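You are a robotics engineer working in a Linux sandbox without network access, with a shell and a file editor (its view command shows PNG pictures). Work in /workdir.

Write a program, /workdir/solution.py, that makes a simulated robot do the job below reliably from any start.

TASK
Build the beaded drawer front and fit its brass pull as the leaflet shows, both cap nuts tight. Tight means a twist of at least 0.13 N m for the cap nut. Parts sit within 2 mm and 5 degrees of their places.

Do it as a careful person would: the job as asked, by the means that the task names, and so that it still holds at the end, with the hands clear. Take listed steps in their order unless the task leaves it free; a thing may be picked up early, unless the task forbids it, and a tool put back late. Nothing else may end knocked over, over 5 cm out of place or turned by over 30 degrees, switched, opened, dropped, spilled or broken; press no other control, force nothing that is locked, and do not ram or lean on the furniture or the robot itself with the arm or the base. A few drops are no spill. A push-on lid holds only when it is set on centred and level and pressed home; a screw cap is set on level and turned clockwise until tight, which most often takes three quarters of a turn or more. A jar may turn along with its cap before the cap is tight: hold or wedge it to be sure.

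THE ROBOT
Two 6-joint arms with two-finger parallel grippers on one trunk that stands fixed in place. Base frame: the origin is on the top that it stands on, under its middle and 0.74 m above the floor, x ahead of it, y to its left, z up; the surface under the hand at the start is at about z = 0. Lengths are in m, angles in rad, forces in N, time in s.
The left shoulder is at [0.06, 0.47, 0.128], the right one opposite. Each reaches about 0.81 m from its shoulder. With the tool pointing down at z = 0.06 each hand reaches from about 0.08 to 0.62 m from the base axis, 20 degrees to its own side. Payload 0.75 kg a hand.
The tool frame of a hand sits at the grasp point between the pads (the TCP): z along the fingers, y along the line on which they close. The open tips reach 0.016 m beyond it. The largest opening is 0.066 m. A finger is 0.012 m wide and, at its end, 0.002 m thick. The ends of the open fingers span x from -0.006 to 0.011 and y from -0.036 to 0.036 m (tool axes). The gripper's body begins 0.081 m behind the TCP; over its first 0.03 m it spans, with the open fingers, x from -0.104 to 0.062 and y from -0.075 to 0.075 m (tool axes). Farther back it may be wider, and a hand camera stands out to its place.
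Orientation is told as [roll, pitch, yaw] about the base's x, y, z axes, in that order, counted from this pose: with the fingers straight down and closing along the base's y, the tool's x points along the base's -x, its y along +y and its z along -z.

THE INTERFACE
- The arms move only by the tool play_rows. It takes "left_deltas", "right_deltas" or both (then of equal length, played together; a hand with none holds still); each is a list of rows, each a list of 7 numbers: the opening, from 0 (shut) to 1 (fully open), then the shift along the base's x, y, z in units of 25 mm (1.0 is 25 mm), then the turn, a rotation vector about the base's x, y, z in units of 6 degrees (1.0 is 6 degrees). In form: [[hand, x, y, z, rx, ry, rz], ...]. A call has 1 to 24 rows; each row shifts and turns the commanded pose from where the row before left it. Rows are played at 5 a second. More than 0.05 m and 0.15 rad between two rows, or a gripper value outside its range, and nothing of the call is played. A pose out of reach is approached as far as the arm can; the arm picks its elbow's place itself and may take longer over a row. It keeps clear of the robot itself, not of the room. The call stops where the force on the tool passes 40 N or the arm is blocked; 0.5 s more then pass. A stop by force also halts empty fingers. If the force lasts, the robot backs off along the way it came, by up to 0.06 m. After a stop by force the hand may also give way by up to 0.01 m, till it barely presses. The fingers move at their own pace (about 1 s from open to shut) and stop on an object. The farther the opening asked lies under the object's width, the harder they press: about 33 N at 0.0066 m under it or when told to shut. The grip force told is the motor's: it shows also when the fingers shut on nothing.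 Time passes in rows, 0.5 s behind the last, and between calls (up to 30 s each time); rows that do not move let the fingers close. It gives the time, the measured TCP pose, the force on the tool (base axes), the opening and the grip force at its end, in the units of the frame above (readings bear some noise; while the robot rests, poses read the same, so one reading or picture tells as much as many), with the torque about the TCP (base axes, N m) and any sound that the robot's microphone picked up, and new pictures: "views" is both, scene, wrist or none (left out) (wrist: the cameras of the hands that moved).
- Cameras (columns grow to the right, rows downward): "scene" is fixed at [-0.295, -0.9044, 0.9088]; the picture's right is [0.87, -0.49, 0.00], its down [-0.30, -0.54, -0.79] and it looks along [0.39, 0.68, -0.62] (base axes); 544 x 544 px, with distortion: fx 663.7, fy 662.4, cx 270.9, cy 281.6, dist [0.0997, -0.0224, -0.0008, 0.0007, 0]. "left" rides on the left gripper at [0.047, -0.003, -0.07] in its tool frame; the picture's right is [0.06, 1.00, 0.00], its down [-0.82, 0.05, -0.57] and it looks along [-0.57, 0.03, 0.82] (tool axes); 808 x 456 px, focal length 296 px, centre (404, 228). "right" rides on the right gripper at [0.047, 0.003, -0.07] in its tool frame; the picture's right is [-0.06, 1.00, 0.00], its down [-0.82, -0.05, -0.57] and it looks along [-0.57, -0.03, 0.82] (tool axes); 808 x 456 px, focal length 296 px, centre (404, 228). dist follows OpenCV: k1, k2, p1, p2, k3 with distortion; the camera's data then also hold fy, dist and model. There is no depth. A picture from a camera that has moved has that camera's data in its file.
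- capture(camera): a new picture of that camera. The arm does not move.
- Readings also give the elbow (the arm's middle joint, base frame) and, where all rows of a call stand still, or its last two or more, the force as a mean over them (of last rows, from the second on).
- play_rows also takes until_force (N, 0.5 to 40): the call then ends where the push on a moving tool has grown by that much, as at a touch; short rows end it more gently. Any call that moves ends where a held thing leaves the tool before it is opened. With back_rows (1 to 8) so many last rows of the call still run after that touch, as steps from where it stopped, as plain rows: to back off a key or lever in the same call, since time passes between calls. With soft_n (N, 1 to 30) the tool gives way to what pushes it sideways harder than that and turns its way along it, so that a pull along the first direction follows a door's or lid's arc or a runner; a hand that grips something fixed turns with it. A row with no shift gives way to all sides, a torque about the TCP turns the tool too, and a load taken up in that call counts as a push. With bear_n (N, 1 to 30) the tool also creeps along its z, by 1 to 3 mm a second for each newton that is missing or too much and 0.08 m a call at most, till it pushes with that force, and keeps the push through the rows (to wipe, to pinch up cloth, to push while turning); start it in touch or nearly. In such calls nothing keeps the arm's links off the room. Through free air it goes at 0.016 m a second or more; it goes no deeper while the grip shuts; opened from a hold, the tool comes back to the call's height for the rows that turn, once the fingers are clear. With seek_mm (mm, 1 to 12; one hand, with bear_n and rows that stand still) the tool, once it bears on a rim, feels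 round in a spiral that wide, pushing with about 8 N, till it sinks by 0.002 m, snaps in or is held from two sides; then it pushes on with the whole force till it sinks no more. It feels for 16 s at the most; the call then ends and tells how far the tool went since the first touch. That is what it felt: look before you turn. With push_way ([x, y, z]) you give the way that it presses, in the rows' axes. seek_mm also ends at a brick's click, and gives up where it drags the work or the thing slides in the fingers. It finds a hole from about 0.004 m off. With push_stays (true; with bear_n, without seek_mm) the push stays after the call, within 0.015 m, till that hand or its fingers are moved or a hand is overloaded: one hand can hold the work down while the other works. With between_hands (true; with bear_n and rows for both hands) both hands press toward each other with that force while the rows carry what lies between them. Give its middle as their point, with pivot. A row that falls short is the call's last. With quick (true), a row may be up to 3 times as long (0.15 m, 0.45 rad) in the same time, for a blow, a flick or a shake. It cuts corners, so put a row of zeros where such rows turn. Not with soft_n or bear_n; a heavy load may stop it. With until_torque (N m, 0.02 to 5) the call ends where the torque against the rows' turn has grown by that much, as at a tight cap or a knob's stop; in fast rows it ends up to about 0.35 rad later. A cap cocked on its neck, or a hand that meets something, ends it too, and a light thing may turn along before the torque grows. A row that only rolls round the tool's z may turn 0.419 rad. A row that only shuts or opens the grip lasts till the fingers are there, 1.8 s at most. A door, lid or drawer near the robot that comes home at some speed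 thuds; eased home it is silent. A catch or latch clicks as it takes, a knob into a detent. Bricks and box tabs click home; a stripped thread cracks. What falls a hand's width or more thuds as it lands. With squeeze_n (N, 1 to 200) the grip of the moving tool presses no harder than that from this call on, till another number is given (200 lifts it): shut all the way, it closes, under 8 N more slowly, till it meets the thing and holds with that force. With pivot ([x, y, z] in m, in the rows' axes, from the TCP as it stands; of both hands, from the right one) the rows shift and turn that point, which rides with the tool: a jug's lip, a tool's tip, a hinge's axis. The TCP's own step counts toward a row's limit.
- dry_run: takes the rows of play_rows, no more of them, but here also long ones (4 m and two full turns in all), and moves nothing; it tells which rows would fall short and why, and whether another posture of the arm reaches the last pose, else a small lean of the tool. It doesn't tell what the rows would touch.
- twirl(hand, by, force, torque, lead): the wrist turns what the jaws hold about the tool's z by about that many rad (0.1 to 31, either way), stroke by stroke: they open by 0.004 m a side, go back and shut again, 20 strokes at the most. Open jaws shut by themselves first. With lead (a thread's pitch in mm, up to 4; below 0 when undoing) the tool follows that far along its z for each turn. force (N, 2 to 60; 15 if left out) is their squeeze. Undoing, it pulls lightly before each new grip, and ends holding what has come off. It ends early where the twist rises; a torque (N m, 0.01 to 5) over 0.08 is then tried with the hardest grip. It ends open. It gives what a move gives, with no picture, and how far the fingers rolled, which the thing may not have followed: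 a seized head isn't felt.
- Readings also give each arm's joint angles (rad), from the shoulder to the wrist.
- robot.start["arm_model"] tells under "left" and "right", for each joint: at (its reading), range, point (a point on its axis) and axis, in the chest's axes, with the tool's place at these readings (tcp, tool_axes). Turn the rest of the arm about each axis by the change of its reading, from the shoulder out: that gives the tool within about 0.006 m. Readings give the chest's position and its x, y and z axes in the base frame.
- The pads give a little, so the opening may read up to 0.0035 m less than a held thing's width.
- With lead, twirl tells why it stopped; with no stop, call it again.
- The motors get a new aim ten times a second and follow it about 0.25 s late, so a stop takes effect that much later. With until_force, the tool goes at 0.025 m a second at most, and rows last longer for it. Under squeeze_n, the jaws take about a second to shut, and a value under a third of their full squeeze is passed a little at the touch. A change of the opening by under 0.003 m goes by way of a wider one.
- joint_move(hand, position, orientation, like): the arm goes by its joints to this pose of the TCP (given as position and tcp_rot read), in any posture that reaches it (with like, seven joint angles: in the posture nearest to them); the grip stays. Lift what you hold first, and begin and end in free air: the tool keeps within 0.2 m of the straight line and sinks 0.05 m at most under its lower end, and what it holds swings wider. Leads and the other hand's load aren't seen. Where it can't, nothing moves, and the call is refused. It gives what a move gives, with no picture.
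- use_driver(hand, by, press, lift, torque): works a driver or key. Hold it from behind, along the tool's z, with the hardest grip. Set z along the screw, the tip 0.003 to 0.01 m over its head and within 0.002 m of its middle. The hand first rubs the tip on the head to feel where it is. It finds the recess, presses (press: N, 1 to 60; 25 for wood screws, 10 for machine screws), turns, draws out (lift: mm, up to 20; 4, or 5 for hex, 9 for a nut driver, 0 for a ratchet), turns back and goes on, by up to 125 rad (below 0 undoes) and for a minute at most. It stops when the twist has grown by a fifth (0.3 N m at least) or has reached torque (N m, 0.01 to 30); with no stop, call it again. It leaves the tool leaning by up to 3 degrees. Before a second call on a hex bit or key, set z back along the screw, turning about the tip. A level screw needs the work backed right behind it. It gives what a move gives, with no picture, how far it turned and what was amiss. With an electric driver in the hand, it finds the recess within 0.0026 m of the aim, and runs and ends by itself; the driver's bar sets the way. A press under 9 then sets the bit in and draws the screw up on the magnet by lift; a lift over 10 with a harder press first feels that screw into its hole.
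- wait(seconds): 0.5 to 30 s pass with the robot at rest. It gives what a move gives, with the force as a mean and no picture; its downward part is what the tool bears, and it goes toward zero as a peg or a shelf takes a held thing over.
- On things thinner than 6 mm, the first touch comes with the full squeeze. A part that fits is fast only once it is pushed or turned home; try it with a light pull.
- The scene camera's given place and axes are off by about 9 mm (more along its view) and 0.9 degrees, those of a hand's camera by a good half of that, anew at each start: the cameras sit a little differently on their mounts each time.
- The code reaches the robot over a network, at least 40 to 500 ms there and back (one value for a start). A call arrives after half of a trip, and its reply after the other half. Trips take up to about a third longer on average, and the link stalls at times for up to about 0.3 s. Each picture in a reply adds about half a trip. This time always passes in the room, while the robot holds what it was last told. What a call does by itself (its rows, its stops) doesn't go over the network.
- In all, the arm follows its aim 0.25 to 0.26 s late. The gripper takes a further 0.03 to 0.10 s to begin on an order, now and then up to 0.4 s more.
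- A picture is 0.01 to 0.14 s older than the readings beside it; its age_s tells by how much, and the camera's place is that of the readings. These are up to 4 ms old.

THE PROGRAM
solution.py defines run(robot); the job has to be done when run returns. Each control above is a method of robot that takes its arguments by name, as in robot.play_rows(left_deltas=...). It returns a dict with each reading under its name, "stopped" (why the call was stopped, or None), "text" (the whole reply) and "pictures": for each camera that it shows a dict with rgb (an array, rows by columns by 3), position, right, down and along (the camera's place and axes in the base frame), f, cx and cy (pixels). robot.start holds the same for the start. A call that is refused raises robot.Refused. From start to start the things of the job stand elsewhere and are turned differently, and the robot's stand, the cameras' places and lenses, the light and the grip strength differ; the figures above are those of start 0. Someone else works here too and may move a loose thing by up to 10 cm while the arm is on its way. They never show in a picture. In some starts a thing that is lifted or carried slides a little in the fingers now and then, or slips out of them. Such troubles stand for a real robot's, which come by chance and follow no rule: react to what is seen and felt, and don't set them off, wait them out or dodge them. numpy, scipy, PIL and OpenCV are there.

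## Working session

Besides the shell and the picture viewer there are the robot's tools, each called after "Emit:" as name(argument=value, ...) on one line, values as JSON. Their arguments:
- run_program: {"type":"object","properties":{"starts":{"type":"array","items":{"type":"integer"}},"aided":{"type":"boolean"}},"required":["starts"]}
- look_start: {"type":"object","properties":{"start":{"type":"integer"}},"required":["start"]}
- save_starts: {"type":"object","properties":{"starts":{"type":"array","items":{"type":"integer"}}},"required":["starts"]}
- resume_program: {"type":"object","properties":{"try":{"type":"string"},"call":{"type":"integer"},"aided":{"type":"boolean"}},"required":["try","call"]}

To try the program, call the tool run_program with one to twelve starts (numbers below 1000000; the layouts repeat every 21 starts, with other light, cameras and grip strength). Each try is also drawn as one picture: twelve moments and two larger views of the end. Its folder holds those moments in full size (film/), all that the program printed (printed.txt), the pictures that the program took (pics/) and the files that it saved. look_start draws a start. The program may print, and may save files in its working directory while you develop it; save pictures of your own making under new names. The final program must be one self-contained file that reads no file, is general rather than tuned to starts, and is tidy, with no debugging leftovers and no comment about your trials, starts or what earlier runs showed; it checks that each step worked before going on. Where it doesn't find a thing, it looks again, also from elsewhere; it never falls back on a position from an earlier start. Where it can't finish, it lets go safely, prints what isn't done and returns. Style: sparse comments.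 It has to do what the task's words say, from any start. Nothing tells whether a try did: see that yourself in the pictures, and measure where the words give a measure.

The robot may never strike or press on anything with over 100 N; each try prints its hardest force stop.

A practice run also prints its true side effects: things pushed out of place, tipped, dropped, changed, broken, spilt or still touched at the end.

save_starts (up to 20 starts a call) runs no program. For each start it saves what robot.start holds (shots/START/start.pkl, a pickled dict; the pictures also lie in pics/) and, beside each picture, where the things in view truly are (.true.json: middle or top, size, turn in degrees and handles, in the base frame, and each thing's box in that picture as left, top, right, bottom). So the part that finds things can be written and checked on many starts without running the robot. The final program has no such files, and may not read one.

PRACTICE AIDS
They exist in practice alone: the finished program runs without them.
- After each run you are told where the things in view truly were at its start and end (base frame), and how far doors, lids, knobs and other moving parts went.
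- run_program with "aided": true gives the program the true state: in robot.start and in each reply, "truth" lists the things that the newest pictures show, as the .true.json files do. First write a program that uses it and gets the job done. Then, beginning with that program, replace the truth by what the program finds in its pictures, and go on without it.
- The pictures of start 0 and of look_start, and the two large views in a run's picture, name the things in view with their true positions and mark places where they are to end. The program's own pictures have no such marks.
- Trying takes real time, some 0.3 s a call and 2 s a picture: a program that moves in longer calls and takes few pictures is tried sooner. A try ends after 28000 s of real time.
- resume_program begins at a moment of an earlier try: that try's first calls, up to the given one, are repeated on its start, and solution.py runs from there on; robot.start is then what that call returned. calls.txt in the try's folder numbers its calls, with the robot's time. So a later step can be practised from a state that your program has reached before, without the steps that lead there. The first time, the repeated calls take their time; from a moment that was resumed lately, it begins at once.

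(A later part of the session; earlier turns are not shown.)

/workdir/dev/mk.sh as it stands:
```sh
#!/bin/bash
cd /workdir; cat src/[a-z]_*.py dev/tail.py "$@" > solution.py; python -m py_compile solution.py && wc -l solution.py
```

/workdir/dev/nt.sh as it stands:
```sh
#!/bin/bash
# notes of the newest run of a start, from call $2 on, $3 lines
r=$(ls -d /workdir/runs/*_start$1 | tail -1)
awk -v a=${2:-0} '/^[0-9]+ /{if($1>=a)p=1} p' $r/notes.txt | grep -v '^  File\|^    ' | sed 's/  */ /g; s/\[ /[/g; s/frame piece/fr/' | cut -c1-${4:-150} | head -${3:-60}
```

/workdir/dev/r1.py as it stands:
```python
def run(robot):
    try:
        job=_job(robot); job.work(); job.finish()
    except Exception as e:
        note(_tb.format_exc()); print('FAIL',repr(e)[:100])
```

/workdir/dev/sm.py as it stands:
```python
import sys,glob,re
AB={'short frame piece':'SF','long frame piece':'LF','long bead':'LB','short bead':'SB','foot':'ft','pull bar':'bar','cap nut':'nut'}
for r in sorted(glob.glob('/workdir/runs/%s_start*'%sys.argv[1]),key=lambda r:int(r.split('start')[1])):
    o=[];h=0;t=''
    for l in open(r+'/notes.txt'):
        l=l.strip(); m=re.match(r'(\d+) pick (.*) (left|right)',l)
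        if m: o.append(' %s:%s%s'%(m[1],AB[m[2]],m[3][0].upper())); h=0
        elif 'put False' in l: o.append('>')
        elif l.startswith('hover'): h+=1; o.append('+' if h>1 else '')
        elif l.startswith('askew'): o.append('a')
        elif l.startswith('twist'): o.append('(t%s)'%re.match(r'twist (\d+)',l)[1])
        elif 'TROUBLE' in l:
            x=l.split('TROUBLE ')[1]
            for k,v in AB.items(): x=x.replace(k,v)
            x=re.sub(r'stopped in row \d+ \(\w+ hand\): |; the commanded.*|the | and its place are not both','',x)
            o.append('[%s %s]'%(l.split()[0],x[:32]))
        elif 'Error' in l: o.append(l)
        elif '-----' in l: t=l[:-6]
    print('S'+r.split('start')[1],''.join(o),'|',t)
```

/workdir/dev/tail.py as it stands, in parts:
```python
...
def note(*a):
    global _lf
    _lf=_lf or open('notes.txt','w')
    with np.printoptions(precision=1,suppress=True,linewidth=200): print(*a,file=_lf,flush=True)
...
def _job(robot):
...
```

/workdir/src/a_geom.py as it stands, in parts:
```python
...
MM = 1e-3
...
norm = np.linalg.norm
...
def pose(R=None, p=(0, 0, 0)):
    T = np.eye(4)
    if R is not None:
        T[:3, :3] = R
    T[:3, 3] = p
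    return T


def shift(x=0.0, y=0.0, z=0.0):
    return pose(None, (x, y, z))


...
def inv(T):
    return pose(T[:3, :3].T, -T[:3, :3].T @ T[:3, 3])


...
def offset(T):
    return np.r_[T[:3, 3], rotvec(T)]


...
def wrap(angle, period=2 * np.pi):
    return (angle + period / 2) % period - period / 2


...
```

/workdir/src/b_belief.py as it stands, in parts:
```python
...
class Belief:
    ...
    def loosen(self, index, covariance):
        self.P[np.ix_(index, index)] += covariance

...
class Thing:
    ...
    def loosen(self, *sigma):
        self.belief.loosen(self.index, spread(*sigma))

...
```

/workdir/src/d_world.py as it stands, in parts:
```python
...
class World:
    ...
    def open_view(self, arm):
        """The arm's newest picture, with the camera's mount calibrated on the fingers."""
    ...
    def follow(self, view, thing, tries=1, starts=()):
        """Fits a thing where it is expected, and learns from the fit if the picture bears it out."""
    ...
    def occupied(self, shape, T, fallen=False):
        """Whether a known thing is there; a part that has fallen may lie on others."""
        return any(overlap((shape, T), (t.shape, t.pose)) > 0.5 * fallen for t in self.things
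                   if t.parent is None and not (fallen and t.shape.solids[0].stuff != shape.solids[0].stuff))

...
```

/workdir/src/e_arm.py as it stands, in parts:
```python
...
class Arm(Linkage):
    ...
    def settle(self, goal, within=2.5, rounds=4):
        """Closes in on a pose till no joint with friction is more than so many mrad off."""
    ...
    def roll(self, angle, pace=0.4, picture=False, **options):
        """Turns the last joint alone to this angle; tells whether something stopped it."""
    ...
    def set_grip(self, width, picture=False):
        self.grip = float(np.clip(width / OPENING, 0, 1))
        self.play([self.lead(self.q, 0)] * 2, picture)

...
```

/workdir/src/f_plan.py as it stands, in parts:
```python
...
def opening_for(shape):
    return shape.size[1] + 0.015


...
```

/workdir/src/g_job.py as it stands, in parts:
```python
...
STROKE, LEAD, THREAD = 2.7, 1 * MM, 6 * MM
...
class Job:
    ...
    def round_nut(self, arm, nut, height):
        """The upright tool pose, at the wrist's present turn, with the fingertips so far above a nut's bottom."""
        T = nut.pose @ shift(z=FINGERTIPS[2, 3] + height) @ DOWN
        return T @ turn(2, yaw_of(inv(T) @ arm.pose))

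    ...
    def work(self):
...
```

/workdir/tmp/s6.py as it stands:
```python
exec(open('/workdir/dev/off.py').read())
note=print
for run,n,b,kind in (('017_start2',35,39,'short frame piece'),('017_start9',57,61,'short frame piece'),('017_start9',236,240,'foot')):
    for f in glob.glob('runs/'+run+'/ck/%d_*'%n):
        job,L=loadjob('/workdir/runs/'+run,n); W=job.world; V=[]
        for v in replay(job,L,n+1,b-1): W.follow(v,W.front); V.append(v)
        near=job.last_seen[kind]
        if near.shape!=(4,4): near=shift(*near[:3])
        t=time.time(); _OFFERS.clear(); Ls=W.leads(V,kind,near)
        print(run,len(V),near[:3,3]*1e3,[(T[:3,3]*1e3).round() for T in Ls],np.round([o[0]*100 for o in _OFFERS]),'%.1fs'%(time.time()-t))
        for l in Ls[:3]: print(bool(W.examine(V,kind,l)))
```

```bash
cd /workdir; export OMP_NUM_THREADS=1; sed -i 's/n+1,b-1/n+1,b/' tmp/s6.py; python tmp/s6.py; sed -n 110,122p runs/017_start9/notes.txt | cut -c1-150
```

```text
017_start2 3 [310.2 447.6   5.3] [array([326., 420.,  15.]), array([329., 455.,  18.])] [85. 85. 55.  0.  0.  0.  0.] 1.1s
  examine short frame piece 0 0.81 [325.5 419.5   7.6] lean 1
True
  examine short frame piece 0 0.60 [330.9 455.1  12. ] lean 17
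False
017_start9 3 [246.  445.2   6.7] [array([310., 446.,  13.]), array([311., 482.,  10.]), array([308., 417.,  15.])] [91. 58. 54.  0.  0.] 0.8s
  examine short frame piece 0 0.89 [309.5 446.2   5.6] lean 0
True
  examine short frame piece 0 0.59 [311.6 479.6   6.1] lean 12
False
  examine short frame piece 0 0.70 [308.1 418.4  12.7] lean 13
False
017_start9 2 [204.7 -47.6  91.9] [array([333., -95.,  18.])] [65. 51.  0.  0.  0.  0.  0.  0.  0.  0.  0.  0.  0.  0.  0.  0.] 1.4s
  examine foot 0 0.81 [ 336.5 -106.4    2.5] lean 10
False
219 t 536 cpu 34 -----
219 pick foot left cost 0.3 [203.8 -50.1   1.5] tilt 0 x 0
  grasp [-0.2 -0.   1.3 -0.7  0.  -0. ]
229   put True [332.5 192.4  26.2] w 15.1
231    STOP play_rows stopped in row 1 (left hand): the held thing left the tool; the commanded pose is now the measured one
231 TROUBLE stopped in row 1 (left hand): the held thing left the tool; the commanded pose is now the measured one
236 t 567 cpu 35 -----
  found foot [  95.4 -110.     1. ] 0.82
  found foot [225.  -12.4   0.7] 0.85
241 pick foot left cost 0.1 [225.  -12.4   0.7] tilt 0 x 0
  grasp [ 1.3  0.  -1.7 -2.9  3.7  0.1]
251   put True [332.4 192.5  26.2] w 15.2
  look 0.94 0.93 [  0.9  -0.   -1.1   4.  -15.2  -2.2]
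```

```bash
cd /workdir; export OMP_NUM_THREADS=1; sed -i 's/236,240/236,241/' tmp/s6.py; python tmp/s6.py | tail -4; python dev/show.py 9 239 240 241 s=.55 n=2 raw=1 2>&1 | tail -1; cat dev/show.py
```

```text
  examine foot 0 0.93 [225.6 -13.6  -3.1] lean 1
True
  examine foot 0 0.84 [ 336.  -104.7    8.6] lean 19
False
exec(open('/workdir/dev/off.py').read())
run=getrun(sys.argv[1]); L=loadpk(run,False); F=loadfits(run)
opt=dict(a.split('=') for a in sys.argv[2:] if '=' in a); want=[]
for a in sys.argv[2:]:
    if '=' not in a: want+=list(range(int(a.split('-')[0]),int(a.split('-')[-1])+1))
ims=[]; sc=float(opt.get('s',.6)); x0,x1,y0,y1=map(int,opt.get('c','0,808,0,456').split(','))
for n in sorted({f['n'] for f in F}&set(want)):
    fs=[f for f in F if f['n']==n]; v=viewof(L,fs[0]); z=max(1,sc); img=cv2.resize(v.rgb[...,::-1],None,fx=z,fy=z,interpolation=cv2.INTER_CUBIC); txt=str(n)
    for f in fs:
        if 'raw' not in opt: overlay(v,v.rgb,[(mkshape(f['shape']),f['T']@expand(f['step']))],[(mkshape(s),U) for s,U in f['scene']],z,(0,255,0) if f['good'] else (0,0,255),img)
        txt+=' %s %.0f/%.2f'%(''.join(w[0] for w in f['kind'].split()),f['seen'],f['support'])
    img=img[int(y0*z):int(y1*z),int(x0*z):int(x1*z)].copy()
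    cv2.putText(img,txt,(5,img.shape[0]-8),0,.8,(255,255,0),2); ims.append(img)
mont(ims,min(len(ims),int(opt.get('n',3))),'/workdir/tmp/a.png',min(1,sc))
```

```bash
cd /workdir; sed -i 's/> 0.5 \* fallen for t/> 0.3 * fallen for t/' src/d_world.py; dev/mk.sh dev/r1.py; python -m pyflakes solution.py 2>/dev/null | head
```

```text
2045 solution.py
```

Emit:
run_program(starts=[107,111,108])

```text
start 107: the program ran to its end; ended at 1301 s after 574 calls; force stops 0; side effects: none; picture: runs/020_start107/film.png
truly, at the start (base frame, m): drawer front middle [0.335, 0.141, 0.031], turned -88.0 degrees; short frame piece middle [0.233, 0.455, 0.013], turned -95.0 degrees; long frame piece middle [0.372, 0.443, 0.013], turned -95.0 degrees; long bead middle [0.468, -0.155, 0.017], turned -90.0 degrees; short bead middle [0.388, -0.095, 0.017], turned -90.0 degrees; pull foot middle [0.199, 0.183, 0.01], turned -112.0 degrees; short frame piece middle [0.302, 0.449, 0.013], turned -95.0 degrees; long frame piece middle [0.442, 0.437, 0.013], turned -95.0 degrees; long bead middle [0.428, -0.155, 0.017], turned -90.0 degrees; short bead middle [0.388, -0.215, 0.017], turned -90.0 degrees; pull foot middle [0.105, -0.174, 0.01], turned -109.0 degrees; pull bar middle [0.33, -0.155, 0.017], turned -90.0 degrees; cap nut middle [0.278, -0.197, 0.013], turned -128.0 degrees; cap nut middle [0.29, -0.24, 0.013], turned -26.0 degrees; bead board middle [0.36, -0.155, 0.007], turned -90.0 degrees; blue pyjama top middle [0.324, -0.4, 0.029]
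truly, at the end (base frame, m): drawer front middle [0.331, 0.149, 0.031], turned -89.0 degrees; short frame piece middle [0.333, 0.019, 0.019], turned -179.0 degrees; long frame piece middle [0.401, 0.15, 0.019], turned -89.0 degrees; long bead middle [0.285, 0.148, 0.023], turned -89.0 degrees; short bead middle [0.327, 0.254, 0.023], turned -179.0 degrees; pull foot middle [0.329, 0.197, 0.036], turned -179.0 degrees; short frame piece middle [0.328, 0.279, 0.019], turned 1.0 degrees; long frame piece middle [0.261, 0.147, 0.019], turned -89.0 degrees; long bead middle [0.376, 0.15, 0.023], turned -89.0 degrees; short bead middle [0.332, 0.044, 0.023], turned 1.0 degrees; pull foot middle [0.331, 0.1, 0.036], turned 91.0 degrees; pull bar middle [0.33, 0.149, 0.05], turned 91.0 degrees; cap nut middle [0.33, 0.197, 0.061], turned -152.0 degrees; cap nut middle [0.332, 0.101, 0.061], turned 69.0 degrees; blue pyjama top middle [0.324, -0.4, 0.029]; frame board middle [0.337, 0.446, 0.005], turned -95.0 degrees
Done.

start 111: the program ran to its end; ended at 1337 s after 632 calls; force stops 0; side effects: none; picture: runs/020_start111/film.png
truly, at the start (base frame, m): drawer front middle [0.337, -0.052, 0.031], turned -86.0 degrees; short frame piece middle [0.139, 0.237, 0.007], turned 77.0 degrees; long frame piece middle [0.395, 0.245, 0.013], turned -90.0 degrees; long bead middle [0.449, -0.365, 0.017], turned -89.0 degrees; short bead middle [0.367, -0.307, 0.017], turned -89.0 degrees; pull foot middle [0.168, -0.096, 0.01], turned 77.0 degrees; short frame piece middle [0.325, 0.245, 0.013], turned -90.0 degrees; long frame piece middle [0.465, 0.245, 0.013], turned -90.0 degrees; long bead middle [0.409, -0.366, 0.017], turned -89.0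 degrees; short bead middle [0.37, -0.427, 0.017], turned -89.0 degrees; pull foot middle [0.175, 0.022, 0.01], turned -155.0 degrees; pull bar middle [0.311, -0.368, 0.017], turned -89.0 degrees; cap nut middle [0.243, -0.398, 0.013], turned -89.0 degrees; cap nut middle [0.245, -0.458, 0.013], turned -89.0 degrees; bead board middle [0.341, -0.368, 0.007], turned -89.0 degrees; blue pyjama top middle [0.324, -0.6, 0.029]
truly, at the end (base frame, m): drawer front middle [0.323, -0.034, 0.031], turned -90.0 degrees; short frame piece middle [0.323, -0.165, 0.019], turned 180.0 degrees; long frame piece middle [0.393, -0.035, 0.019], turned 90.0 degrees; long bead middle [0.278, -0.035, 0.023], turned -90.0 degrees; short bead middle [0.323, -0.14, 0.023], turned 180.0 degrees; pull foot middle [0.323, -0.083, 0.036], turned -1.0 degrees; short frame piece middle [0.323, 0.096, 0.019], turned 180.0 degrees; long frame piece middle [0.253, -0.034, 0.019], turned -90.0 degrees; long bead middle [0.368, -0.034, 0.023], turned 90.0 degrees; short bead middle [0.323, 0.071, 0.023], turned 0.0 degrees; pull foot middle [0.323, 0.013, 0.036], turned 180.0 degrees; pull bar middle [0.324, -0.034, 0.05], turned -90.0 degrees; cap nut middle [0.323, -0.082, 0.061], turned -129.0 degrees; cap nut middle [0.323, 0.014, 0.061], turned 67.0 degrees; fingertip towel middle [0.28, 0.51, 0.023]; blue pyjama top middle [0.324, -0.6, 0.029]
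Done.

start 108: the program ran to its end; ended at 1465 s after 717 calls; force stops 0; side effects: none; picture: runs/020_start108/film.png
truly, at the start (base frame, m): drawer front middle [0.358, 0.089, 0.031], turned -91.0 degrees; short frame piece middle [0.26, 0.41, 0.013], turned -90.0 degrees; long frame piece middle [0.4, 0.409, 0.013], turned -90.0 degrees; long bead middle [0.462, -0.216, 0.017], turned -91.0 degrees; short bead middle [0.383, -0.154, 0.017], turned -91.0 degrees; pull foot middle [0.166, -0.083, 0.01], turned -11.0 degrees; short frame piece middle [0.33, 0.41, 0.013], turned -90.0 degrees; long frame piece middle [0.47, 0.409, 0.013], turned -90.0 degrees; long bead middle [0.422, -0.215, 0.017], turned -91.0 degrees; short bead middle [0.381, -0.274, 0.017], turned -91.0 degrees; pull foot middle [0.22, 0.049, 0.01], turned 73.0 degrees; pull bar middle [0.324, -0.213, 0.017], turned -91.0 degrees; cap nut middle [0.256, -0.239, 0.013], turned -91.0 degrees; cap nut middle [0.254, -0.299, 0.013], turned -91.0 degrees; bead board middle [0.354, -0.214, 0.007], turned -91.0 degrees; blue pyjama top middle [0.324, -0.45, 0.029]
truly, at the end (base frame, m): drawer front middle [0.349, 0.099, 0.031], turned -93.0 degrees; short frame piece middle [0.356, 0.229, 0.019], turned -3.0 degrees; long frame piece middle [0.419, 0.096, 0.019], turned 87.0 degrees; long bead middle [0.395, 0.097, 0.023], turned -93.0 degrees; short bead middle [0.355, 0.205, 0.023], turned -3.0 degrees; pull foot middle [0.346, 0.052, 0.036], turned -3.0 degrees; short frame piece middle [0.343, -0.031, 0.019], turned 177.0 degrees; long frame piece middle [0.28, 0.103, 0.019], turned -93.0 degrees; long bead middle [0.305, 0.101, 0.023], turned 87.0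 degrees; short bead middle [0.345, -0.005, 0.023], turned -3.0 degrees; pull foot middle [0.352, 0.148, 0.036], turned -93.0 degrees; pull bar middle [0.349, 0.1, 0.05], turned 87.0 degrees; cap nut middle [0.352, 0.147, 0.061], turned -113.0 degrees; cap nut middle [0.347, 0.051, 0.061], turned 21.0 degrees; blue pyjama top middle [0.324, -0.45, 0.029]; frame board middle [0.365, 0.41, 0.005], turned -90.0 degrees
Done.
```

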